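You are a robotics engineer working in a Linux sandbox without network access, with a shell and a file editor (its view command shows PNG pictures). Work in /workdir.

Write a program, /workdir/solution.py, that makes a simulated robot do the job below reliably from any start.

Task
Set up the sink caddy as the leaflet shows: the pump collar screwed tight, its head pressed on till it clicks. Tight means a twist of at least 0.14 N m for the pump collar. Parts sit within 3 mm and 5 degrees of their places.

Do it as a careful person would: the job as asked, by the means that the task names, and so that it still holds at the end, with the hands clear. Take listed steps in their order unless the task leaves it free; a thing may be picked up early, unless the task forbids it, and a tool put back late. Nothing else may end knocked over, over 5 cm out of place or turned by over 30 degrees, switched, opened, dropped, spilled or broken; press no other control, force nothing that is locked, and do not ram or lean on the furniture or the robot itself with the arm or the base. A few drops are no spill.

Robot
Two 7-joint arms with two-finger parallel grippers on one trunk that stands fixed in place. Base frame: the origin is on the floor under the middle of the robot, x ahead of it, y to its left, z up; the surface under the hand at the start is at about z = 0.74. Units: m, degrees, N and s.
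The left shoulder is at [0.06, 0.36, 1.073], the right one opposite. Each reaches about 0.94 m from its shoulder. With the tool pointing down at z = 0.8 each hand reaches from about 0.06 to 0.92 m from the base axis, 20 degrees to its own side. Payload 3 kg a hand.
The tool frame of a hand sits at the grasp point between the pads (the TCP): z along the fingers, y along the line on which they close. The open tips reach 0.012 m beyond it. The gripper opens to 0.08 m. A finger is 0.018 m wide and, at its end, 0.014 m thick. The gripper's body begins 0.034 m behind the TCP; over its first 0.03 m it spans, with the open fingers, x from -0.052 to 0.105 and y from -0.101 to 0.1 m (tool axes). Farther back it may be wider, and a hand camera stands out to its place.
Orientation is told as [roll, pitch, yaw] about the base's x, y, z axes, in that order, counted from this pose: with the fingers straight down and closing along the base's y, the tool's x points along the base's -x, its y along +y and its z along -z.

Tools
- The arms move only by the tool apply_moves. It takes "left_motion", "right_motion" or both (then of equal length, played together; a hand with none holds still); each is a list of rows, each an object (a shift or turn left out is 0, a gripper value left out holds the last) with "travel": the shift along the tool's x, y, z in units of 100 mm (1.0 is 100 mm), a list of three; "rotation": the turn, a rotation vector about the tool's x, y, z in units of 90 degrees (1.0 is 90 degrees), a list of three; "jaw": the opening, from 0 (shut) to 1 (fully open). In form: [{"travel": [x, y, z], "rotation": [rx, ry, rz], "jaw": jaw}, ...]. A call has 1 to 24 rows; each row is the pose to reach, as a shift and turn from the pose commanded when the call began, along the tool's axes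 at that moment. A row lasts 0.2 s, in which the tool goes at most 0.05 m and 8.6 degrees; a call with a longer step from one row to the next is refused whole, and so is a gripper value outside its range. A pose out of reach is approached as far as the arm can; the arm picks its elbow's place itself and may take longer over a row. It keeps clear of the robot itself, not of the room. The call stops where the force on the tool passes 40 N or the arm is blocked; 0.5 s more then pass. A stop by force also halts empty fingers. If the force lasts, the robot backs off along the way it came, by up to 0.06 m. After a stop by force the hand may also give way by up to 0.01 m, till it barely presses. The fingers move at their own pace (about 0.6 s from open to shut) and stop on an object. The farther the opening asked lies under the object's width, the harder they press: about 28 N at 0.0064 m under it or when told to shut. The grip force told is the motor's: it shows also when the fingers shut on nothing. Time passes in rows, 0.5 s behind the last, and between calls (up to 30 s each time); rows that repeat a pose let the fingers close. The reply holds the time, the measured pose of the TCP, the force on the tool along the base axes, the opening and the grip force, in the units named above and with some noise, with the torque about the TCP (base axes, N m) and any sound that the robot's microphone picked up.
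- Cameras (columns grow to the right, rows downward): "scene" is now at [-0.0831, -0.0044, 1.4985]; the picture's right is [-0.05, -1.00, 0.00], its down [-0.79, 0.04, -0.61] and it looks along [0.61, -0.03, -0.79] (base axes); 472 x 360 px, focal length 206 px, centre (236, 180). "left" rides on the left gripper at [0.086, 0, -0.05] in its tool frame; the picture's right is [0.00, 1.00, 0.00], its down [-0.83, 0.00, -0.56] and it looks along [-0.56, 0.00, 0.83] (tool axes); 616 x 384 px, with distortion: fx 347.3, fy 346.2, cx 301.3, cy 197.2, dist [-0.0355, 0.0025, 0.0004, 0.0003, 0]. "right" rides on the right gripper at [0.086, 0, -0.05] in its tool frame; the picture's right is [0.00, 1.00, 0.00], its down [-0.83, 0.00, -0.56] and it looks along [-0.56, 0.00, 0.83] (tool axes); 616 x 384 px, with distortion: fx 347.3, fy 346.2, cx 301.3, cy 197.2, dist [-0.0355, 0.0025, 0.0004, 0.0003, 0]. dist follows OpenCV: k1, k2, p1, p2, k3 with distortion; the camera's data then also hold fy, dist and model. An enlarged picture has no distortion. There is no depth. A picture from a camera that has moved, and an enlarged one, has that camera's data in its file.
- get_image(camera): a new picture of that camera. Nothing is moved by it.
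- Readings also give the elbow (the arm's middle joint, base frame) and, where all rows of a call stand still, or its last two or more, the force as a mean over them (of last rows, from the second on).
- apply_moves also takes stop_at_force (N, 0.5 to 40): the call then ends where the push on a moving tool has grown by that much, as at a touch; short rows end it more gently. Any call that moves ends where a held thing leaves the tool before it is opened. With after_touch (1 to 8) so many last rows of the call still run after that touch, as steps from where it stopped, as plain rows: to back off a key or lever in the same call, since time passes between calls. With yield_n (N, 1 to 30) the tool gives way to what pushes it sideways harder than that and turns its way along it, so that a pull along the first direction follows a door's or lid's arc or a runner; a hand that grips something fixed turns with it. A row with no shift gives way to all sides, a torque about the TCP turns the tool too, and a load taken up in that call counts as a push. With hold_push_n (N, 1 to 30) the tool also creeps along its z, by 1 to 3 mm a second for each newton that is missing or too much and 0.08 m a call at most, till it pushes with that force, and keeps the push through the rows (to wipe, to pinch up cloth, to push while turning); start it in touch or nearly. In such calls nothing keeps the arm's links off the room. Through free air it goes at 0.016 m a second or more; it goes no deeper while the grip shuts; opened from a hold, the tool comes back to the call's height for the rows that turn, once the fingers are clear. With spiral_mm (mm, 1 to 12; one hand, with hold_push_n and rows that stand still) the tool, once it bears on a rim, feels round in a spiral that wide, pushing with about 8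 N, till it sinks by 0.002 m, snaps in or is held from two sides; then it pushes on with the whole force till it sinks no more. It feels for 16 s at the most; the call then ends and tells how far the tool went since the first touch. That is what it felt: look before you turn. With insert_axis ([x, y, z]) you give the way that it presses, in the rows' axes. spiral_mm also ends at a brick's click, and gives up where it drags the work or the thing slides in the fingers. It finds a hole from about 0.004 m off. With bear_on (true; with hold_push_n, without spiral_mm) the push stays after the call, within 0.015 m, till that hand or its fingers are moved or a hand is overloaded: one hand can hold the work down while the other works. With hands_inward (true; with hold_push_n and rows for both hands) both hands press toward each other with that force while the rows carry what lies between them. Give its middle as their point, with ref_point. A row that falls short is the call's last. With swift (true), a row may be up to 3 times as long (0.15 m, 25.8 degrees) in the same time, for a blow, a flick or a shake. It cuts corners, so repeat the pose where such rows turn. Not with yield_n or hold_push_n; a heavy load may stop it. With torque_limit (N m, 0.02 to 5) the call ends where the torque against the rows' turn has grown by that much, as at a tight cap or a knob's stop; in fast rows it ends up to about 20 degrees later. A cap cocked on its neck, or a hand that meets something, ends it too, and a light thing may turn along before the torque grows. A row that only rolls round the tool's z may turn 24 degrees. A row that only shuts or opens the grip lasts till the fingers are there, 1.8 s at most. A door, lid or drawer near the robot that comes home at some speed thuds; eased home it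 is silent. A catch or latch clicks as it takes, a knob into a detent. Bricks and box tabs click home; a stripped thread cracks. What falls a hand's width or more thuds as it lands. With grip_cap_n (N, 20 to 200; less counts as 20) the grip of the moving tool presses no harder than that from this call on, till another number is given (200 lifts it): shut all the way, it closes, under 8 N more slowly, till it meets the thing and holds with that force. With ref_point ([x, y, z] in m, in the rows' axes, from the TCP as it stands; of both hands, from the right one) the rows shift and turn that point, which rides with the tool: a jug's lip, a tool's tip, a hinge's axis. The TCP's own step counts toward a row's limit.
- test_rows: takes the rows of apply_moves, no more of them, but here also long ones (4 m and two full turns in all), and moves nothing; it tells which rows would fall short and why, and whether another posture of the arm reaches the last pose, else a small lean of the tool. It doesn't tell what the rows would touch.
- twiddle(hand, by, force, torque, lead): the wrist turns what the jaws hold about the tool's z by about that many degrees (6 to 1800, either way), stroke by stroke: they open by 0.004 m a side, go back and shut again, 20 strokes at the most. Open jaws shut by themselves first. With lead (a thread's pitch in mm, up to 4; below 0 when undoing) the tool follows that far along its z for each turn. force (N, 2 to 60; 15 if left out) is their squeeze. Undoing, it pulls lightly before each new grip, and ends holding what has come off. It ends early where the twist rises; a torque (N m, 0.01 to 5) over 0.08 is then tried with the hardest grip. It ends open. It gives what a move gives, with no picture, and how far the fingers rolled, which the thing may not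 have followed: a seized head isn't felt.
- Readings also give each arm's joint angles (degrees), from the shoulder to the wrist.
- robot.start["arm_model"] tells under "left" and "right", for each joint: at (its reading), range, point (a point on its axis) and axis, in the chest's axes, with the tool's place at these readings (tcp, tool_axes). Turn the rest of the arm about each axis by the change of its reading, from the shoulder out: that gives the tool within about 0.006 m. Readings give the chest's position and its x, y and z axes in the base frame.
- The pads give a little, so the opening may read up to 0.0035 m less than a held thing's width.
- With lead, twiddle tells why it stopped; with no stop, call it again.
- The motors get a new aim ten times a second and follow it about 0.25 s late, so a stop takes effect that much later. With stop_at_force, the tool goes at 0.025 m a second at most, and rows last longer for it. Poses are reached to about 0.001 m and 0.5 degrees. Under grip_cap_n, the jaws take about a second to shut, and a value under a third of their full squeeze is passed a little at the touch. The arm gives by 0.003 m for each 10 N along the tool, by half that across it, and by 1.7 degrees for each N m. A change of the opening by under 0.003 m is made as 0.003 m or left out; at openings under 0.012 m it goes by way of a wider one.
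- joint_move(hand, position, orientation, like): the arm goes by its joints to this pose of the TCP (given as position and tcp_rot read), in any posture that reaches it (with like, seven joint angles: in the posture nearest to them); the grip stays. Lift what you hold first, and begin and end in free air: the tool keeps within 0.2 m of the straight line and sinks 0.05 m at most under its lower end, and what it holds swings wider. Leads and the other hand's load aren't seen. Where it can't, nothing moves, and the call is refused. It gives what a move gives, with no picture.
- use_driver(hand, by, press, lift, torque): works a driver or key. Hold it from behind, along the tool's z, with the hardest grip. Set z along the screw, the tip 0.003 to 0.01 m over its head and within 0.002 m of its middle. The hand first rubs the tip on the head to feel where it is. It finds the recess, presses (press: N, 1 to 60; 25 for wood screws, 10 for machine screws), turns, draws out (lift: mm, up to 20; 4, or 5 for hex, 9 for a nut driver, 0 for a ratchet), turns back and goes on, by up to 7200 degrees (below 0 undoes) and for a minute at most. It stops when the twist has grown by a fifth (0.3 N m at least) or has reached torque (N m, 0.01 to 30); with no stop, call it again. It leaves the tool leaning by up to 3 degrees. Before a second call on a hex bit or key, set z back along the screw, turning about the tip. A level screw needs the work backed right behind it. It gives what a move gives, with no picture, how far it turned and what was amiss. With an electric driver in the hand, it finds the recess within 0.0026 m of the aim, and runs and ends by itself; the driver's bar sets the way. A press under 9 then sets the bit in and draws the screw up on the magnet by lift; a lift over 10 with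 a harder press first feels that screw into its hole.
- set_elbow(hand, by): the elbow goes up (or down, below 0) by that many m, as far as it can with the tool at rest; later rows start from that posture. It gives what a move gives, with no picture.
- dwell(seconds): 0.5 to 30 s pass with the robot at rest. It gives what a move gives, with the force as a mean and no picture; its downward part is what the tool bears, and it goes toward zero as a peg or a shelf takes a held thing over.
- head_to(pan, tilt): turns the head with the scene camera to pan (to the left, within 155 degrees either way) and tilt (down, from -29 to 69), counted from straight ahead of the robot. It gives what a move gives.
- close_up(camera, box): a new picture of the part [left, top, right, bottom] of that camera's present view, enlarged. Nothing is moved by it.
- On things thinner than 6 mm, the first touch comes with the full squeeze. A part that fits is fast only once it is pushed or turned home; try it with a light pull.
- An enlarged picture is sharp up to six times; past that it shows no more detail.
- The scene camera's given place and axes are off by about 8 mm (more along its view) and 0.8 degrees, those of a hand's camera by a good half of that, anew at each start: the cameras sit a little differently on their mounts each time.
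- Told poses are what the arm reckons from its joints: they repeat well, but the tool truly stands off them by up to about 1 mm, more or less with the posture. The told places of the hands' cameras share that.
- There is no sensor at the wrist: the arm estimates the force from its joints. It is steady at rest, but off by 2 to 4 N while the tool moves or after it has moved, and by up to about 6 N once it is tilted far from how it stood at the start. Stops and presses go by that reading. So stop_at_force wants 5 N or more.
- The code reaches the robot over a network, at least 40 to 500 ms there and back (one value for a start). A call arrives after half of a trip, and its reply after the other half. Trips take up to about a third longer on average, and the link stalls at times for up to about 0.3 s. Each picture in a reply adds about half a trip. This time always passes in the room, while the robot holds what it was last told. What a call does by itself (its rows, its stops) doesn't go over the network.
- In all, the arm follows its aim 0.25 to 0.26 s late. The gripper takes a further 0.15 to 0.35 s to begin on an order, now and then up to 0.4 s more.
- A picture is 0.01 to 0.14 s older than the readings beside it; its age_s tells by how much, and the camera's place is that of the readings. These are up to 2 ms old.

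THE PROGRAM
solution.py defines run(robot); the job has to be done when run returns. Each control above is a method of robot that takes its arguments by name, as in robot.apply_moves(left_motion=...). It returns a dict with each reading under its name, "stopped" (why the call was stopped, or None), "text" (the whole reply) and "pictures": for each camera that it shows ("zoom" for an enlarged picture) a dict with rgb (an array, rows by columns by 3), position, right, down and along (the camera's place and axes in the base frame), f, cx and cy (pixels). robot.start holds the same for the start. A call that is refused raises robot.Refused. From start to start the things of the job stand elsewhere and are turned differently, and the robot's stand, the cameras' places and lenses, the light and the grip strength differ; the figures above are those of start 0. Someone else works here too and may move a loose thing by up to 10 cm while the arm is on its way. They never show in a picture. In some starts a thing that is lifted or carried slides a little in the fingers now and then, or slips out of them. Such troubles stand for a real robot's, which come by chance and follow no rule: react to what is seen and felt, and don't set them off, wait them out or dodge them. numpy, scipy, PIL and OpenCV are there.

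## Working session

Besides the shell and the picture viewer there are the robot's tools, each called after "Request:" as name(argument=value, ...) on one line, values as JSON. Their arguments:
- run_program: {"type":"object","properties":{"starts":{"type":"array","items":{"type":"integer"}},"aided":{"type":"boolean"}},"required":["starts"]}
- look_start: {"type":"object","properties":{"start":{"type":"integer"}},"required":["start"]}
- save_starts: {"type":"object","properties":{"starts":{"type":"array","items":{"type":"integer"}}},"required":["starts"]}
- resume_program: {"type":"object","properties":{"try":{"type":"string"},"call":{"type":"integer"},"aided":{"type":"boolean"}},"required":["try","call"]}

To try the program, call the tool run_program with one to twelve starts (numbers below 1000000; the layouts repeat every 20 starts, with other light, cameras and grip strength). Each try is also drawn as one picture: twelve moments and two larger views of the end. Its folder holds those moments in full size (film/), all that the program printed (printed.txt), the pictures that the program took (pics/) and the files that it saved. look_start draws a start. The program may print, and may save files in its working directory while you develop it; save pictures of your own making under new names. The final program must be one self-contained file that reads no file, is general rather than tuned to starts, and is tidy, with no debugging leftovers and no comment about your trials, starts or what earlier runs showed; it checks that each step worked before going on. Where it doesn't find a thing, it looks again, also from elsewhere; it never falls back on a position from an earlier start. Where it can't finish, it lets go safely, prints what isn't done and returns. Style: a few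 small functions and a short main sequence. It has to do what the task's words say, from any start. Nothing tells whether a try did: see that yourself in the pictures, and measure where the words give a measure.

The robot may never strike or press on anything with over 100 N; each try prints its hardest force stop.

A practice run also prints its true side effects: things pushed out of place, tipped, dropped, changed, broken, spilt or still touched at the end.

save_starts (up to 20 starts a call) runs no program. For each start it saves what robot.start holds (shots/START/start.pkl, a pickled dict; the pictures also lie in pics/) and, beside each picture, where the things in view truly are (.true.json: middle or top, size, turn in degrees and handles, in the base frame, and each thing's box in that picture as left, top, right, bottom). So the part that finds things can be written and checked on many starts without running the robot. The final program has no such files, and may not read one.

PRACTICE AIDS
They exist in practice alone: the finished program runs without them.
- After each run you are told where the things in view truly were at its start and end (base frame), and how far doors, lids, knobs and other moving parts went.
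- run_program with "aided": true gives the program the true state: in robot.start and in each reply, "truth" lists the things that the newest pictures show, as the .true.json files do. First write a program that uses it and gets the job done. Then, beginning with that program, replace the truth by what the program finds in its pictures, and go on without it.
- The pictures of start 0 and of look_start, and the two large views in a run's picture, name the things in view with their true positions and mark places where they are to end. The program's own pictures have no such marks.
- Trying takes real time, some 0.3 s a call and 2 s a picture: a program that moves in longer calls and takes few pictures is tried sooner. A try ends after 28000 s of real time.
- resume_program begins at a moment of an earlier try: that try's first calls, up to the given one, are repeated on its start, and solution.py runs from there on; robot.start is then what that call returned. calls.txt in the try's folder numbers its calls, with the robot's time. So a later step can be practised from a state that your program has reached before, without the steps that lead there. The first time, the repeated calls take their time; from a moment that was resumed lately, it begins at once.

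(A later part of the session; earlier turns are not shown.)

```bash
cd /workdir; cat src/h_actions.py src/z_main.py
```

```text
# ------------------------------------------------------------------ taking and putting

def go_above(world, arm, joints, tool):
    if not world.follow(arm, arm.solve(tool, joints)[0][0], tool):
        raise NoWay(f"no way for the {arm.side} arm")


def spot(world, arm, name):
    """Measure the part from the hand that hovers over it."""
    pictures = look(world, arm, points_of(name, world.poses[name]))
    T, score = fit(SHAPES[name], world.poses[name], pictures[-1:], world.solids(name), 0.003, (0.003, 0.003, 0.0005, 2, 2, 4), free=())
    other, other_score = find(world, name, pictures) if 0.3 <= score < 0.5 and name not in world.placed else (T, 0)
    if score < 0.3 or other_score > score + 0.1 and not is_same(name, T, other):
        raise Trouble(f"the {name} is not where it was")
    return T


def reach_in(arm, tool, name):
    """Go along the fingers to the tool pose, gently at the end."""
    if arm.move(tool @ pose(-0.05 * Z), 0.08) or arm.move(tool, stop_at_force=8):
        arm.move(tool @ pose(-HOVER * Z), 0.08)
        raise Trouble(f"the hand met something on its way to the {name}")


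def draw_back(arm, width):
    """Open the fingers from a part this wide and take them clear of it."""
    arm.grip(width + SPARE)
    arm.move(arm.aim @ pose(-HOVER * Z), 0.08)


def approach(world, job, opening):
    """Look at the part from close by and bring the fingers to it."""
    arm, name, hold = job.arm, job.name, job.take
    arm.grip(opening)
    go_above(world, arm, hold.joints, hold.tool @ pose(-HOVER * Z))
    world.poses[name] = spot(world, arm, name)
    reach_in(arm, world.poses[name] @ inv(hold.T) @ hold.tool, name)


def take(world, job):
    """Grip the part, from where it rests or from the other hand, and lift it."""
    arm, name, giver, soft = job.arm, job.name, world.other(job.arm), job.name == "scourer"
    approach(world, job, job.width + SPARE)
    arm.grip(job.width * SQUASH * soft)
    world.link.call("dwell", seconds=1)
    if arm.is_empty or not soft and abs(arm.width - job.width) > 0.005:
        draw_back(arm, max(job.width, arm.width))
        raise Trouble(f"the fingers did not get the {name}")
    arm.load = Load(name, inv(arm.pose) @ world.poses.pop(name), job.width)
    if giver.load:
        draw_back(giver, giver.unload().width)
    if arm.move(pose(job.take.shift) @ arm.aim, 0.08):
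        raise Trouble(f"the {name} did not come along")
    weigh_up(world, arm, look(world, arm, held_points(arm)))


def held_points(arm):
    return points_of(arm.load.name, arm.held)


def held_shape(arm):
    """The model of what the hand holds; the scourer is as thin as the fingers squeeze it."""
    name, held, width = arm.load
    return sponge(*np.where(np.abs(held[1, :2]) > 0.7, round(arm.width / width - 0.01, 2), 1)) if name == "scourer" else SHAPES[name]


def slid(arm, pictures):
    """The likeliest poses of what the hand holds, if it has slid or turned between the pads."""
    def off_the_pads(poses):
        return 100 * np.maximum(shape.distance(carry(inv(poses) @ arm.pose, pad)).min(1) - 0.001, 0)

    shape, bounds = held_shape(arm), np.array((0.024, 0, 0.03, 6 * (arm.load.name == "rail"), 48, 0))
    pad = grid_points((-0.008, 0.009, 0.004), (-0.008, 0.013, 0.004), [arm.width / 2]).reshape(-1, 3)[:, [0, 2, 1]]
    by_leg = arm.load.name == "rail" and abs(arm.load.T[1, 0]) > 0.7
    return [T for start in [arm.held] + [arm.held @ END_FOR_END["rail"]] * int(by_leg)
            for T in search_near(shape, start, pictures, off_the_pads, arm.pose, (-bounds, bounds), 20000)]


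def weigh_up(world, arm, pictures, hosts=()):
    """Measure, in the same pictures, how the part sits in the hand and where the things stand that are to take it."""
    def fitted(T):
        guesses = [Guess(SHAPES[host], world.poses[host], pictures, (0.0015, 0.0015, 0.001) + (0.1 if host == "caddy" else 1,) * 2 + (0.5,))
                   for host in hosts]
        return adjust(guesses + [Guess(held_shape(arm), T, pictures, (0.004, 0.0005, 0.004, 2, 8, 2), arm.pose)], world.solids(*hosts), 0.004)

    for picture in pictures:
        picture.drift.spread = np.array(FIXED) if picture.mount is arm.mount else 1.5 * np.array(DRIFT)
    *bases, part = fitted(arm.held)
    edge_on = arm.load.name == "rail" and all(picture.mount is arm.mount for picture in pictures)
    for T in slid(arm, pictures) if part.score < 0.75 and not edge_on else ():
        *other_bases, other = fitted(T)
        before, after = likeness(part.shape, np.array([part.T, other.T]), pictures, 0.001)
        if other.score > max(part.score + 0.07, LIKELY) and after > before + 0.03:
            bases, part = other_bases, other
    if part.score > 0.3:
        arm.load = arm.load._replace(T=inv(arm.pose) @ part.T)
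    for host, base in zip(hosts, bases):
        if base.score < 0.35:
            raise Trouble(f"the {host} is not where it was")
        world.note(host, base.T)


def tool_for(arm, goal):
    """The tool pose that brings what the hand holds to the goal with the least turning."""
    return nearest(arm.load.name, arm.held, goal) @ inv(arm.load.T)


def lower(arm, tool):
    """Go down to the tool pose and a little past it, till something bears; tells how far above it the hand stopped."""
    top = arm.aim[2, 3] - tool[2, 3]
    for height, speed in ((max(top - 0.007, 0.006), 0.008), (0.006, 0.02), (-0.004, 0.008)):
        if height < arm.aim[2, 3] - tool[2, 3] - 0.001 and arm.move(pose(height * Z) @ tool, speed, stop_at_force=6):
            break
    return arm.pose[2, 3] - tool[2, 3]


def let_go(world, arm):
    world.poses[arm.load.name] = arm.held
    draw_back(arm, arm.unload().width)


def straight_down(world, arm):
    """The tool pose at which what the hand holds comes to rest on what lies under it."""
    return settler(world, arm.load.name)(arm.held[None])[0] @ inv(arm.load.T)


def set_down(world, job):
    """Put the part where it rests for a while, and from where it can be taken in another way."""
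    arm, name = job.arm, job.name
    go_above(world, arm, job.put.joints, pose(0.045 * Z) @ job.put.tool)
    weigh_up(world, arm, look(world, arm, held_points(arm)))
    tool = tool_for(arm, job.put.T)
    if not has_room(world, arm, tool):
        tool = straight_down(world, arm)
    lower(arm, tool)
    let_go(world, arm)
    world.poses[name] = settler(world, name)(world.poses[name][None])[0]
    make_sure(world, name)


def hand_over(world, job):
    """Hold the rail up, and take it with the other hand."""
    giver, taker = job.arm, world.other(job.arm)
    go_above(world, giver, job.put.joints, job.put.tool)
    points = held_points(giver)
    weigh_up(world, giver, look(world, giver, points) + side_views(world, taker, "rail", points, [points], 2))
    last = last_holds(world, grasps_of("rail"))
    with world.minding({"rail": giver.held, "hand": giver.pose}):
        cost, second = plan_take_over(world, taker, giver.held, last)
        if np.isinf(cost):
            raise Trouble("the other hand cannot take the rail")
        take(world, second)


def shove(world, job):
    """Slide the part along with the shut fingers."""
    arm, shift = job.arm, job.take.shift
    approach(world, job, 0)
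    arm.move(pose(shift) @ arm.aim, 0.02, stop_at_force=12)
    arm.move(pose(-0.01 * unit(shift)) @ arm.aim, 0.03)
    arm.move(arm.aim @ pose(-HOVER * Z), 0.08)
    world.poses[job.name] = job.put.T
    make_sure(world, job.name)


def has_room(world, arm, tool):
    """Whether the arm can bring its hand to this pose near the present one, and open it there."""
    joints, reached = arm.solve(tool, arm.joints)
    return reached[0] and world.room_for_arm(arm, joints)[0] > 0.005 and clearance(world, tool[None], arm.load.width, 0 * Z, (), 0)[0] > 0


def hosts_of(name):
    return list(dict.fromkeys(["caddy", PARTS[name].host]))


def line_up(world, arm, height, views):
    """Measure from so many sides, bring the part to this height over its place and tell the tool's pose at the place."""
    name = arm.load.name
    skin = SHAPES[name].skin()[:, :3]
    foot = skin[skin[:, 2] < SHAPES[name].low[2] + 0.012][:60]
    ends = [carry(pose(np.outer((height - 0.008, height), Z)) @ place_of(world, name), end).reshape(-1, 3)
            for end in ([foot[foot[:, 0] < 0], foot[foot[:, 0] > 0]] if name == "rail" else [foot])]
    whole = held_points(arm)
    clusters = ends if name == "rail" else [np.vstack([whole, *ends])]
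    pictures = look(world, arm, *clusters)
    with arm.bound_for(tool_for(arm, place_of(world, name))):
        pictures += side_views(world, world.other(arm), name, np.vstack([whole[:25], *ends]), clusters, views, [eye_of(arm)])
    weigh_up(world, arm, pictures, hosts_of(name))
    tool = tool_for(arm, place_of(world, name))
    if not has_room(world, arm, tool):
        raise Trouble(f"the {name} sits badly in the hand")
    goal = pose(height * Z) @ tool
    if gap(arm.pose, goal)[0] > 0.005 and arm.move(goal, stop_at_force=10):
        raise Trouble(f"the {name} met something over its place")
    if not arm.swing(arm.solve(goal, arm.joints)[0][0], goal):
        arm.move(goal, stop_at_force=10)
    return tool


def seat(world, arm, tool):
    """Lower the part into its place, feeling for it if it fits snugly; tells whether it is seen to be in."""
    name, down = arm.load.name, list(-arm.pose[2, :3])
    if lower(arm, tool) > 0.003 and name in ("bottle", "collar", "head", "grid", "cup"):
        arm.rows([{}] * 2, hold_push_n=10, spiral_mm=3, insert_axis=down)
    elif name == "head":
        arm.rows([{}] * 6, hold_push_n=12, insert_axis=down)
    weigh_up(world, arm, [picture for camera in world.arms for picture in look(world, camera, held_points(arm))], hosts_of(name))
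    return is_home(world, name, arm.held, 1.5)


def check(world, arm, name, leeway=1.0, fastened=False):
    """Measure the part that the hand has just left against what it sits on; tells whether it is at its place."""
    points = points_of(name, world.poses[name])
    pictures = look(world, arm, points) + side_views(world, world.other(arm), name, points, [points], 2, [eye_of(arm)])
    return seen_home(world, name, pictures, leeway, fastened)


def inspect(world, name, leeway, fastened):
    """Look at the part from two sides; tells whether it is at its place."""
    arm, points = looker(world, world.poses[name][1, 3] + 0.05), points_of(name, world.poses[name])
    return seen_home(world, name, side_views(world, arm, name, points, [points], 2, slant=45), leeway, fastened)


def seen_home(world, name, pictures, leeway, fastened):
    """Whether the pictures show the part at its place."""
    hosts = hosts_of(name)
    fits = [adjust([Guess(SHAPES[name], T, pictures, (0.003,) * 3 + (4,) * 3)] + [Guess(SHAPES[host], world.poses[host], pictures) for host in hosts],
                   world.solids(name, *hosts), 0.004)[0] for T in [world.poses[name]] + seatings(world, name, fastened)]
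    part = max(fits, key=lambda guess: guess.score)
    world.poses[name] = part.T
    return part.score > 0.35 and is_home(world, name, part.T, leeway, fastened)


def leeway_of(name):
    """How far off its place a part may sit when it is put in: more if it will be fastened."""
    return 2.5 if name in FASTENINGS else 1


def insert(world, job):
    """Put the part into its place and let go of it."""
    arm, name, height = job.arm, job.name, PARTS[job.name].depth / 1000 + 0.004
    world.link.heard = ""
    go_above(world, arm, job.put.joints, pose((height + 0.04) * Z) @ job.put.tool)
    line_up(world, arm, height, 1)
    for _ in range(4):
        tool = line_up(world, arm, height, 2)
        if seat(world, arm, tool):
            break
        arm.move(pose((tool[2, 3] + height - arm.aim[2, 3]) * Z) @ arm.aim, 0.03)
    else:
        raise Trouble(f"the {name} would not go in")
    let_go(world, arm)
    if not check(world, arm, name, leeway_of(name)):
        raise Trouble(f"the {name} did not stay in its place")
    world.placed.append(name)


MOVES = {"insert": insert, "set down": set_down, "hand over": hand_over, "shove": shove}


# ------------------------------------------------------------------ fastening

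def hover_over(world, name, height, opening, turns=ROUND[::2]):
    """Bring a hand over the part, fingers down; tells the arm and its tool pose at this height on the part's axis."""
    park(world, *world.arms)
    tools = every(frame(carry(world.poses[name], height * Z)[0], -Z, world.poses[name][:3, 0]), turns)
    arm = min(world.arms, key=lambda arm: world.postures(arm, tools)[1].min())
    arm.grip(opening)
    tool = tools[world.go(arm, tools @ pose(-HOVER * Z), margin=0.015)]
    tool[:3, 3] = carry(spot(world, arm, name), height * Z)[0]
    return arm, tool


def screw(world):
    """Turn the collar down on the bottle till the twist is well over the one asked for."""
    arm, tool = hover_over(world, "collar", 0.011, 0.033 + SPARE)
    reach_in(arm, tool, "collar")
    tight = any("rose to the torque" in str(arm.call("twiddle", hand=arm.side, by=720, force=20, torque=0.2, lead=3)) for _ in range(3))
    world.poses["collar"] = pose((arm.pose[2, 3] - tool[2, 3]) * Z) @ world.poses["collar"]
    draw_back(arm, 0.033)
    if not (check(world, arm, "collar", 1.3, fastened=True) and tight):
        raise Trouble("the collar is not tight")


def aim_spout(world):
    """Turn the head on its stem if the spout does not point to the front."""
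    for _ in range(3):
        angle = turn_of(place_of(world, "head") @ inv(world.poses["head"]))[2]
        if abs(angle) > 2.2:
            arm, tool = hover_over(world, "head", 0.014, 0.025 + SPARE, OBLONG)
            reach_in(arm, tool, "head")
            arm.grip(0)
            arm.move(tool @ turned(Z, -angle))
            draw_back(arm, 0.025)
            world.poses["head"] = world.poses["head"] @ turned(Z, angle)
            check(world, arm, "head")


def press(world):
    """Push the head down with the shut fingers, harder each time, till it clicks."""
    aim_spout(world)
    arm, tool = hover_over(world, "head", 0.034, 0)
    reach_in(arm, pose(0.004 * Z) @ tool, "head")
    for force, speed in ((28, 0.006), (39, 0.008), (39, 0.02)):
        if "snap" not in world.link.heard:
            arm.move(pose(-0.024 * Z) @ tool, speed, stop_at_force=force)
            arm.move(pose(0.004 * Z) @ tool, 0.03)
    arm.move(tool @ pose(-HOVER * Z), 0.08)
    if not (check(world, arm, "head", 1.3, fastened=True) and "snap" in world.link.heard):
        raise Trouble("the head is not pressed on")


def straighten(world):
    """If the rail leans in its holes, stand it up by closing the fingers where its bar belongs."""
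    for _ in range(3):
        shift = (carry(place_of(world, "rail"), 0.136 * Z) - carry(world.poses["rail"], 0.136 * Z))[0] * (X + Y)
        if lean(world.poses["rail"]) > 1.2:
            arm, tool = hover_over(world, "rail", 0.136, 0.018 + SPARE, SQUARE[1::2])
            reach_in(arm, pose(shift) @ tool, "rail")
            arm.grip(0)
            draw_back(arm, 0.018)
            check(world, arm, "rail")
    if not is_home(world, "rail", world.poses["rail"], 1.4):
        raise world.astray("rail")


FASTENINGS = {"collar": screw, "head": press, "rail": straighten}


# ------------------------------------------------------------------ the job

def unfinished(world):
    return [name for name in PARTS if name not in world.placed or name in FASTENINGS and name not in world.fastened]


def get_bearings(world):
    """Learn where things are; while a hand is full, only how the part sits in it and where the caddy stands."""
    for arm in world.arms:
        if arm.load:
            weigh_up(world, arm, look(world, arm, held_points(arm)))
            make_sure(world, "caddy")
            return park(world, *world.arms)
    park(world, *world.arms)
    with world.minding(dict.fromkeys(UNSEEN, np.eye(4))):
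        take_stock(world)
    park(world, *world.arms)
    for name in ("caddy", unfinished(world)[0]):
        if name in world.unsure:
            raise Trouble(f"the {name} was not found")


def advance(world, name, direct):
    """Make the next move toward having this part in its place, and fast; if not direct, by way of a new hold."""
    if name in world.placed:
        FASTENINGS[name](world)
        world.fastened.add(name)
    elif name in world.poses and is_home(world, name, world.poses[name], 3) and inspect(world, name, leeway_of(name), False):
        world.placed.append(name)       # it has slid or fallen into its place
    else:
        job = plan(world, name, direct)
        world.unsure.add(job.name)
        if job.kind != "shove" and not job.arm.load:
            take(world, job)
        MOVES[job.kind](world, job)
        world.unsure.discard(job.name)
    park(world, *sorted(world.arms, key=lambda arm: -arm.pose[2, 3]))


def review(world):
    """Look the finished caddy over; the parts that stand loose in it have to be put in again if they have shifted."""
    for name in ("scourer", "brush", "rail"):
        if not any(inspect(world, name, 1.4, True) for _ in range(2)):
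            raise world.astray(name)
    park(world, *world.arms)


def back_off(world):
    """Open a hand that has lost its part, and take the hands, with what they hold, clear of everything."""
    for arm in world.arms:
        with suppress(*MISHAPS):
            if arm.load and arm.is_empty:
                world.poses[arm.load.name] = arm.held
                arm.grip(arm.unload().width + SPARE)
    for arm in world.arms:
        for _ in range(5):
            with suppress(*MISHAPS):
                if world.room_for(arm, arm.joints)[0] < 0.02:
                    arm.move(pose(0.02 * (Z if arm.load else -arm.aim[:3, 2])) @ arm.aim, 0.06, stop_at_force=20)


def give_up(world):
    """Put down what a hand holds, on a free spot or else right below, and take the hands away."""
    for arm in world.arms:
        with suppress(*MISHAPS):
            if arm.load:
                set_down(world, plan(world, arm.load.name, away_from=[world.poses["caddy"][:3, 3]]))
        with suppress(*MISHAPS):
            if arm.load:
                lower(arm, straight_down(world, arm))
                let_go(world, arm)
    back_off(world)
    with suppress(*MISHAPS):
        park(world, *world.arms)
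    print("not done:", ", ".join(unfinished(world)))


def run(robot):
    world, setbacks, in_a_row, informed = World(robot), Counter(), 0, False
    for _ in range(80):
        if not unfinished(world) or max(setbacks.values(), default=0) > 7:
            break
        name = unfinished(world)[0]
        try:
            if not informed:
                get_bearings(world)
            advance(world, name, direct=in_a_row % 3 < 2)
            if not unfinished(world):
                review(world)
            in_a_row, informed = 0, not world.unsure
        except MISHAPS as trouble:
            print(trouble)
            setbacks[name], in_a_row, informed = setbacks[name] + 1, in_a_row + 1, False
            back_off(world)
    if unfinished(world):
        give_up(world)
```

```bash
cd /workdir; cat src/d_arms.py
```

```text
# ------------------------------------------------------------------ the arms

DOWN = turned(Y, 180)
SLIP = "left the tool"
Load = namedtuple("Load", "name T width")     # what a hand holds, its pose in the tool's frame, its width there


def hand_points(widths, step=0.008):
    """Points all over the hand, for each of these openings."""
    finger, fine, coarse = FINGER.surface(step * 0.6), PALM.surface(step), PALM.surface(step * 1.4)
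    palm = np.r_[fine[fine[:, 2] > -0.07], coarse[coarse[:, 2] <= -0.07]]
    spread = np.r_[0 * palm, 0 * finger + Y / 2, 0 * finger - Y / 2]
    return np.float32(np.r_[palm, finger, finger * (1, -1, 1)] + np.multiply.outer(widths, spread))


def hand_room(distance, tools, widths):
    """The least of the distances of the hand's points, for each tool pose and opening."""
    return in_batches(100, lambda some, theirs: distance(carry(np.float32(some), hand_points(theirs))).min(1), tools, widths)


class Arm:
    """Kinematics, bulk and plain moves of one arm."""

    def __init__(self, link, side):
        model, chest = link.now["arm_model"][side], np.array(link.now["chest position"])
        self.link, self.side, self.zero = link, side, np.array(model["at"])
        self.low, self.high = np.array(model["range"]).T + [[6], [-6]]
        self.high[5] = 130
        self.pivots, self.axes = np.array(model["point"]) + chest, unit(np.array(model["axis"]))
        self.tool = frame(model["tcp"] + chest, model["tool_axes"][2], model["tool_axes"][1])
        self.balls, self.trail = self.bulk(), []
        camera = link.now["pictures"][side]
        self.mount = Mount(MOUNT, inv(self.pose) @ frame(camera["position"], camera["along"], camera["down"]))
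        self.aim = self.pose    # the commanded pose, from which rows count
        self.load, self.parked, self.claims = None, self.joints, []

    def bulk(self):
        """Balls that cover the links: the link's number, the middle and the radius."""
        (shoulder, _, upper, elbow, wrist, _, flange), axes = self.pivots, self.axes
        back = axes[4] * np.sign(axes[4] @ (elbow - wrist))
        balls = [(2, shoulder + s * (upper - shoulder), 0.072) for s in (0.35, 0.6, 0.85)]
        balls += [(2, elbow + s * axes[3], 0.066) for s in (-0.05, 0, 0.05)]
        balls += [(4, wrist + s * back, 0.064) for s in (0.36, 0.3, 0.24, 0.18, 0.12)]
        balls += [(4, wrist + s * back + side * axes[5], 0.056) for s in (0, 0.07) for side in (-0.07, 0, 0.07)]
        balls += [(5, flange - s * self.tool[:3, 2], 0.057) for s in (0.06, 0.1, 0.14)]
        return [np.array(column) for column in zip(*balls)]

    joints = property(lambda self: np.array(self.link.now[self.side + "_joint angles"]))
    width = property(lambda self: self.link.now[self.side + "_gripper_width"])
    held = property(lambda self: self.pose @ self.load.T)
    is_empty = property(lambda self: self.width < 0.001 or self.link.now[self.side + "_finger_force"] < 1)

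    @property
    def pose(self):
        T = pose(self.link.now[self.side + "_position"])
        T[:3, :3] = Rotation.from_euler("xyz", self.link.now[self.side + "_tcp_rot"], degrees=True).as_matrix()
        return T @ DOWN

    @contextmanager
    def supposed_at(self, joints):
        """Let plans be made as if the arm had this posture."""
        key, real = self.side + "_joint angles", self.joints
        self.link.now[key] = joints
        try:
            yield
        finally:
            self.link.now[key] = real

    @contextmanager
    def bound_for(self, tool):
        """Have the other arm leave room for this one to go on to the tool pose."""
        self.claims = list(self.solve(tool, self.joints)[0])
        try:
            yield
        finally:
            self.claims = []

    def links(self, joints):
        steps = pose(self.pivots, (np.atleast_2d(joints) - self.zero)[..., None] * self.axes) @ pose(-self.pivots)
        for k in range(1, 7):
            steps[:, k] = steps[:, k - 1] @ steps[:, k]
        return steps

    def tool_at(self, joints):
        return self.links(joints)[:, 6] @ self.tool

    def balls_at(self, joints):
        link, middles, radii = self.balls
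        return carry(self.links(joints)[:, link], middles[:, None])[:, :, 0], radii

    def solve(self, goals, joints, rounds=30):
        """Postures near the given ones that bring the tool to the goals, and whether they do."""
        joints = np.array(np.broadcast_to(joints, goals.shape[:-2] + (7,)), float).reshape(-1, 7)
        for _ in range(rounds):
            links = self.links(joints)
            tool = links[:, 6] @ self.tool
            axes = (links[..., :3, :3] @ self.axes[..., None])[..., 0]
            levers = tool[:, None, :3, 3] - carry(links, self.pivots[:, None])[:, :, 0]
            J = np.concatenate([np.cross(axes, levers), 0.3 * axes], 2)
            error = np.c_[goals[..., :3, 3] - tool[:, :3, 3], 0.3 * np.radians(turn_of(goals @ inv(tool)))]
            if np.abs(error).max() < 1e-4:
                break
            step = np.degrees(J @ np.linalg.solve(J.swapaxes(1, 2) @ J + 2e-4 * np.eye(6), error[..., None]))[..., 0]
            joints = np.clip(joints + step / np.maximum(1, np.abs(step).max(1, keepdims=True) / 25), self.low, self.high)
        return joints, norm(error, axis=1) < 1e-3

    def move(self, goal, speed=0.15, **options):
        """Go straight to the goal; tells why the arm was stopped, or None."""
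        for _ in range(12):
            distance, angle = gap(self.aim, goal)
            count = int(max(distance / speed / 0.2, angle / 7)) + 1
            steps = between(np.eye(4), inv(self.aim) @ goal, np.arange(1, count + 1) / count)[:24]
            self.aim = self.aim @ steps[-1]
            stopped = self.rows([dict(travel=list(10 * T[:3, 3]), rotation=list(turn_of(T) / 90)) for T in steps], **options)
            if SLIP not in stopped if stopped else count <= 24:
                break
        return stopped

    def rows(self, rows, **options):
        return self.call("apply_moves", **{self.side + "_motion": rows}, **options)

    def call(self, name, **arguments):
        """Make a call that moves this arm; tells why it was stopped, or None."""
        stopped = self.link.call(name, **arguments)["stopped"]
        if stopped or sum(gap(self.aim, self.pose) / np.array((0.002, 2))) > 1:
            self.aim = self.pose
        for arm in self.link.arms:
            arm.check_load(stopped)
        return stopped

    def check_load(self, stopped):
        """Make sure that the hand still holds its part; the grip's readings take a moment to settle."""
        if self.load and (self.is_empty or SLIP in str(stopped)):
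            self.link.call("dwell", seconds=1)
            if self.is_empty:
                raise Trouble(f"the {self.load.name} slipped out of the fingers")

    def unload(self):
        """Count the hand as empty from now on; tells what it held."""
        load, self.link.traces[self.load.name] = self.load, middle_of(self.load.name, self.held)
        self.load = None
        return load

    def grip(self, width):
        self.rows([dict(jaw=float(np.clip(width / 0.08, 0, 1)))])

    def swing(self, joints, goal=None):
        """Go by the joints to this posture, in stretches short enough for the robot; tells whether it got there."""
        start = self.joints
        tools = self.tool_at(np.linspace(start, joints, 9))
        chord = np.linspace(tools[0, :3, 3], tools[-1, :3, 3], 9)
        if norm(tools[:, :3, 3] - chord, axis=1).max() > 0.08 or tools[:, 2, 3].min() < chord[:, 2].min() - 0.03:
            return self.swing((start + joints) / 2) and self.swing(joints, goal)
        goal = tools[-1] if goal is None else goal
        with warnings.catch_warnings():
            warnings.simplefilter("ignore")     # at a pitch of 90 degrees any of the equal sets of angles will do
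            angles = Rotation.from_matrix((goal @ DOWN)[:3, :3]).as_euler("xyz", degrees=True)
        before, self.aim = self.aim, goal
        try:
            stopped = self.call("joint_move", hand=self.side, position=list(goal[:3, 3]), orientation=list(angles), like=list(joints))
        except Refusal:
            self.aim = before
            return False
        self.trail.append(start)
        if stopped and SLIP not in stopped:
            raise Trouble(f"the {self.side} arm was {stopped}")
        return not stopped


class Link:
    """The robot with its arms, its newest readings and what it has heard of late."""

    def __init__(self, robot):
        self.robot, self.now, self.heard = robot, dict(robot.start), ""
        self.traces = {}        # where each part was last known to be
        self.arms = [Arm(self, side) for side in ("left", "right")]

    def call(self, name, **arguments):
        try:
            reply = getattr(self.robot, name)(**arguments)
        except self.robot.Refused as why:
            raise Refusal(f"{name} was refused: {why}")
        self.now.update(reply)
        self.heard += f" {reply.get('heard', '')}"
        return reply


# ------------------------------------------------------------------ the room and paths through it

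class World:
    """What stands where."""
    FAR = 0.06

    def __init__(self, robot):
        self.link = Link(robot)
        self.arms = self.link.arms
        self.poses, self.placed, self.fastened = {"mast": np.eye(4)}, [], set()
        self.unsure = set(SOUGHT)               # the things that have to be looked for
        self.missed = Counter()                 # how often each has been looked for in vain
        self.wall, self.front = 0.54, 0.25      # y of the side wall, x of the table's near edge

    def solids(self, *but):
        return [(SHAPES[name], T) for name, T in self.poses.items() if name in SOUGHT and name not in but]

    def other(self, arm):
        return self.arms[arm is self.arms[0]]

    @contextmanager
    def minding(self, poses):
        """Count these things as standing in the room for a while."""
        self.poses.update(poses)
        try:
            yield
        finally:
            for name in poses:
                self.poses.pop(name, None)

    def note(self, name, T):
        """Note a thing's pose, and take along what has been put in or on it."""
        for part in self.placed:
            if PARTS[part].host == name:
                self.note(part, T @ inv(self.poses[name]) @ self.poses[part])
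        self.poses[name] = T

    def astray(self, name):
        """Note that a part has to be put in again, and tell the trouble."""
        self.placed.remove(name)
        self.fastened.discard(name)
        self.unsure.add(name)
        return Trouble(f"the {name} does not sit right")

    def distance(self, points, skip=(), far=FAR, floor=True):
        """How far points are from the table, the side wall and the things that stand about; at most far."""
        flat = points.reshape(-1, 3)
        x, y, z = np.ascontiguousarray(flat.T, np.float32)
        out = np.minimum(np.minimum(z - np.float32(TABLE_Z * floor), np.float32(self.wall) - y), np.float32(far))
        for name, T in self.poses.items():
            if name not in skip:
                shape = SHAPES[name]
                middle, half = carry(T, shape.middle)[0], np.abs(T[:3, :3]) @ (shape.high - shape.low) / 2 + far
                low, high = np.float32([middle - half, middle + half])
                near = np.flatnonzero((z < high[2]) & (x > low[0]) & (x < high[0]) & (y > low[1]) & (y < high[1]))
                if len(near):
                    out[near] = np.minimum(out[near], shape.distance(carry(inv(T), flat[near])))
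        return out.reshape(points.shape[:-1])

    def room_for_arm(self, arm, joints):
        """Clearance of the arm's links from the room, and of the links and the hand from the other arm."""
        middles, radii = arm.balls_at(joints)
        room, other = (self.distance(middles, far=0.12) - radii).min(1), self.other(arm)
        mine, my_radii = with_hand(arm, joints)
        taken = np.array([other.joints, *other.claims])
        theirs, their_radii = other.balls_at(taken) if "hand" in self.poses else with_hand(other, taken)
        apart = norm(mine[:, :, None, None] - theirs, axis=-1) - my_radii[:, None, None] - their_radii
        return np.minimum(room, apart.min((1, 2, 3)))

    def room_for(self, arm, joints):
        """Clearance of the whole arm with what it holds, even if that slides down a little."""
        tools = arm.tool_at(joints)
        points = carry(tools, hand_points(arm.width, 0.016))
        if arm.load:
            load = carry(tools @ arm.load.T, SHAPES[arm.load.name].surface(0.008))
            points = np.concatenate([points, load, load - 0.02 * Z], 1)
        room, other = np.minimum(self.room_for_arm(arm, joints), self.distance(points).min(1)), self.other(arm)
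        if other.load:
            room = np.minimum(room, SHAPES[other.load.name].distance(carry(inv(other.held), points)).min(1))
        return room

    def free_way(self, arm, a, b, margin=0.02):
        """Whether the arm can swing from a to b; close to its ends the way may be as tight as they are."""
        count = int(np.abs(b - a).max() / 2.5) + 3
        room = self.room_for(arm, np.linspace(a, b, count))
        from_a = np.linspace(0, np.abs(b - a).max(), count) * 0.0004
        return (room >= np.minimum(margin, np.minimum(room[0] + from_a, room[-1] + from_a[::-1]) - 0.002)).all()

    def waypoints(self, arm, goal):
        """The arm's posture, the goal, and free postures on, over and around the straight way between them."""
        ends = np.array([arm.joints, goal])
        line = np.linspace(*ends, 7)
        tools = arm.tool_at(line)
        tools[:, :3, 3] = np.linspace(tools[0, :3, 3], tools[-1, :3, 3], 7)
        shifts = [(x, 0, z) for x in (0, -0.07, -0.14, 0.07) for z in (0, 0.03, 0.06, 0.1, 0.15, 0.22)]
        over = arm.solve(every(pose(shifts), tools), np.tile(line, (len(shifts), 1)))[0]
        around = np.tile(line, (9, 1)) + RANDOM.normal(size=(63, 7)) * np.linspace(5, 35, 63)[:, None]
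        nodes = np.clip(np.vstack([over, around, *arm.trail[-20:]]), arm.low, arm.high)
        return np.r_[ends, nodes[self.room_for(arm, nodes) > 0.025]]

    def detour(self, arm, goal):
        """Postures by which the arm can swing to the goal posture, low over the table if it carries something; or None."""
        nodes = self.waypoints(arm, goal)
        tools = arm.tool_at(nodes)
        places = middle_of(arm.load.name, tools @ arm.load.T) if arm.load else tools[:, :3, 3]
        lengths = norm(places[:, None] - places, axis=-1) + norm(nodes[:, None] - nodes, axis=-1) / 600
        risk = 1 + ((places[:, 2] - TABLE_Z) / 0.11) ** 4 + (np.maximum(self.front + 0.12 - places[:, 0], 0) / 0.04) ** 3
        lengths = (0.01 + lengths ** 2) * (np.maximum(risk[:, None], risk) if arm.load else 1)
        lengths[0, 1], tested = 0, set()
        while len(tested) < 400:
            before, path = dijkstra(lengths, indices=0, return_predecessors=True)[1], [1]
            while path[0] > 0:
                path.insert(0, before[path[0]])
            if path[0] < 0:
                break
            step = next((step for step in zip(path, path[1:]) if step not in tested), None)
            if step is None:
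                return list(nodes[path[1:]])
            tested.add(step)
            lengths[step] *= self.free_way(arm, *nodes[list(step)])
        return None

    def route(self, arm, goal, hasty):
        """A way to the goal posture, if hasty with as few stops as can be; or None."""
        if hasty and self.free_way(arm, arm.joints, goal):
            return [goal]
        stops, k = self.detour(arm, goal), 0
        while hasty and stops and k < len(stops) - 1:
            if self.free_way(arm, stops[k - 1] if k else arm.joints, stops[k + 1]):
                del stops[k]
            else:
                k += 1
        return stops

    def postures(self, arm, goals):
        """For each goal the best posture that reaches it clear of the room, and its cost (inf if there is none)."""
        goals = goals.reshape(-1, 4, 4)
        inward = 1 if arm.side == "left" else 0
        seeds = np.array([arm.joints] + [(a, 10, b, 110, c, 60, d) for a, b, c in ((0, 0, 0), (30, -20, 50), (-20, 30, -50))
                                         for d in (-130, 30)])
        goals = np.repeat(goals, len(seeds), 0)
        joints, reached = arm.solve(goals, np.tile(seeds, (len(goals) // len(seeds), 1)))
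        room = np.full(len(goals), -1.0)
        if reached.any():
            room[reached] = in_batches(1000, lambda some: self.room_for_arm(arm, some), joints[reached])
        slack = np.minimum(joints - arm.low, arm.high - joints)
        cost = (np.maximum(0, 20 - slack) ** 2).sum(1) / 400 + np.maximum(0, 45 - joints[:, 3]) / 20 \
            + np.maximum(0, 0.045 - room) * 40 + np.abs(joints[:, [0, 2, 4]]).sum(1) / 300 + norm(joints - arm.joints, axis=1) / 600
        cost = np.where(room > 0.012, cost, np.inf).reshape(-1, len(seeds))
        return joints.reshape(-1, len(seeds), 7)[np.arange(len(cost)), cost.argmin(1)], cost.min(1)

    def go(self, arm, goals, costs=0.0, margin=0.03):
        """Swing to the cheapest of the goals to which there is a way, and tell which that is."""
        goals = goals.reshape(-1, 4, 4)
        joints, cost = self.postures(arm, goals)
        cost = np.where(self.room_for(arm, joints) > margin, cost + costs, np.inf)
        for k in np.argsort(cost)[:min(12, np.isfinite(cost).sum())]:
            if self.follow(arm, joints[k], goals[k]):
                return k
        raise NoWay(f"no way for the {arm.side} arm")

    def follow(self, arm, joints, goal):
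        """Swing to the posture, which puts the tool at the goal; tells whether a way was found."""
        if np.abs(joints - arm.joints).max() < 15 and sum(gap(arm.pose, goal) / np.array((0.003, 1))) < 1:
            return True
        for attempt in range(4):
            route = self.route(arm, joints, hasty=not attempt)
            if route is None:
                break
            if all(arm.swing(q) for q in route[:-1]) and arm.swing(joints, goal):
                return True
        return False


def with_hand(arm, joints):
    """The arm's balls and a few more that cover its palm, its camera and its fingers."""
    middles, radii = arm.balls_at(joints)
    hand = [(0, y, z, 0.042) for y in np.linspace(-0.08, 0.08, 5) for z in (-0.06, -0.105)] + [(0.085, 0, -0.065, 0.033), (-0.035, 0, -0.06, 0.03)]
    hand = np.array(hand + [(0, side * (arm.width / 2 + 0.012), -0.012, 0.03) for side in (-1, 1)])
    return np.concatenate([middles, carry(arm.tool_at(joints), hand[:, :3])], 1), np.r_[radii, hand[:, 3]]
```

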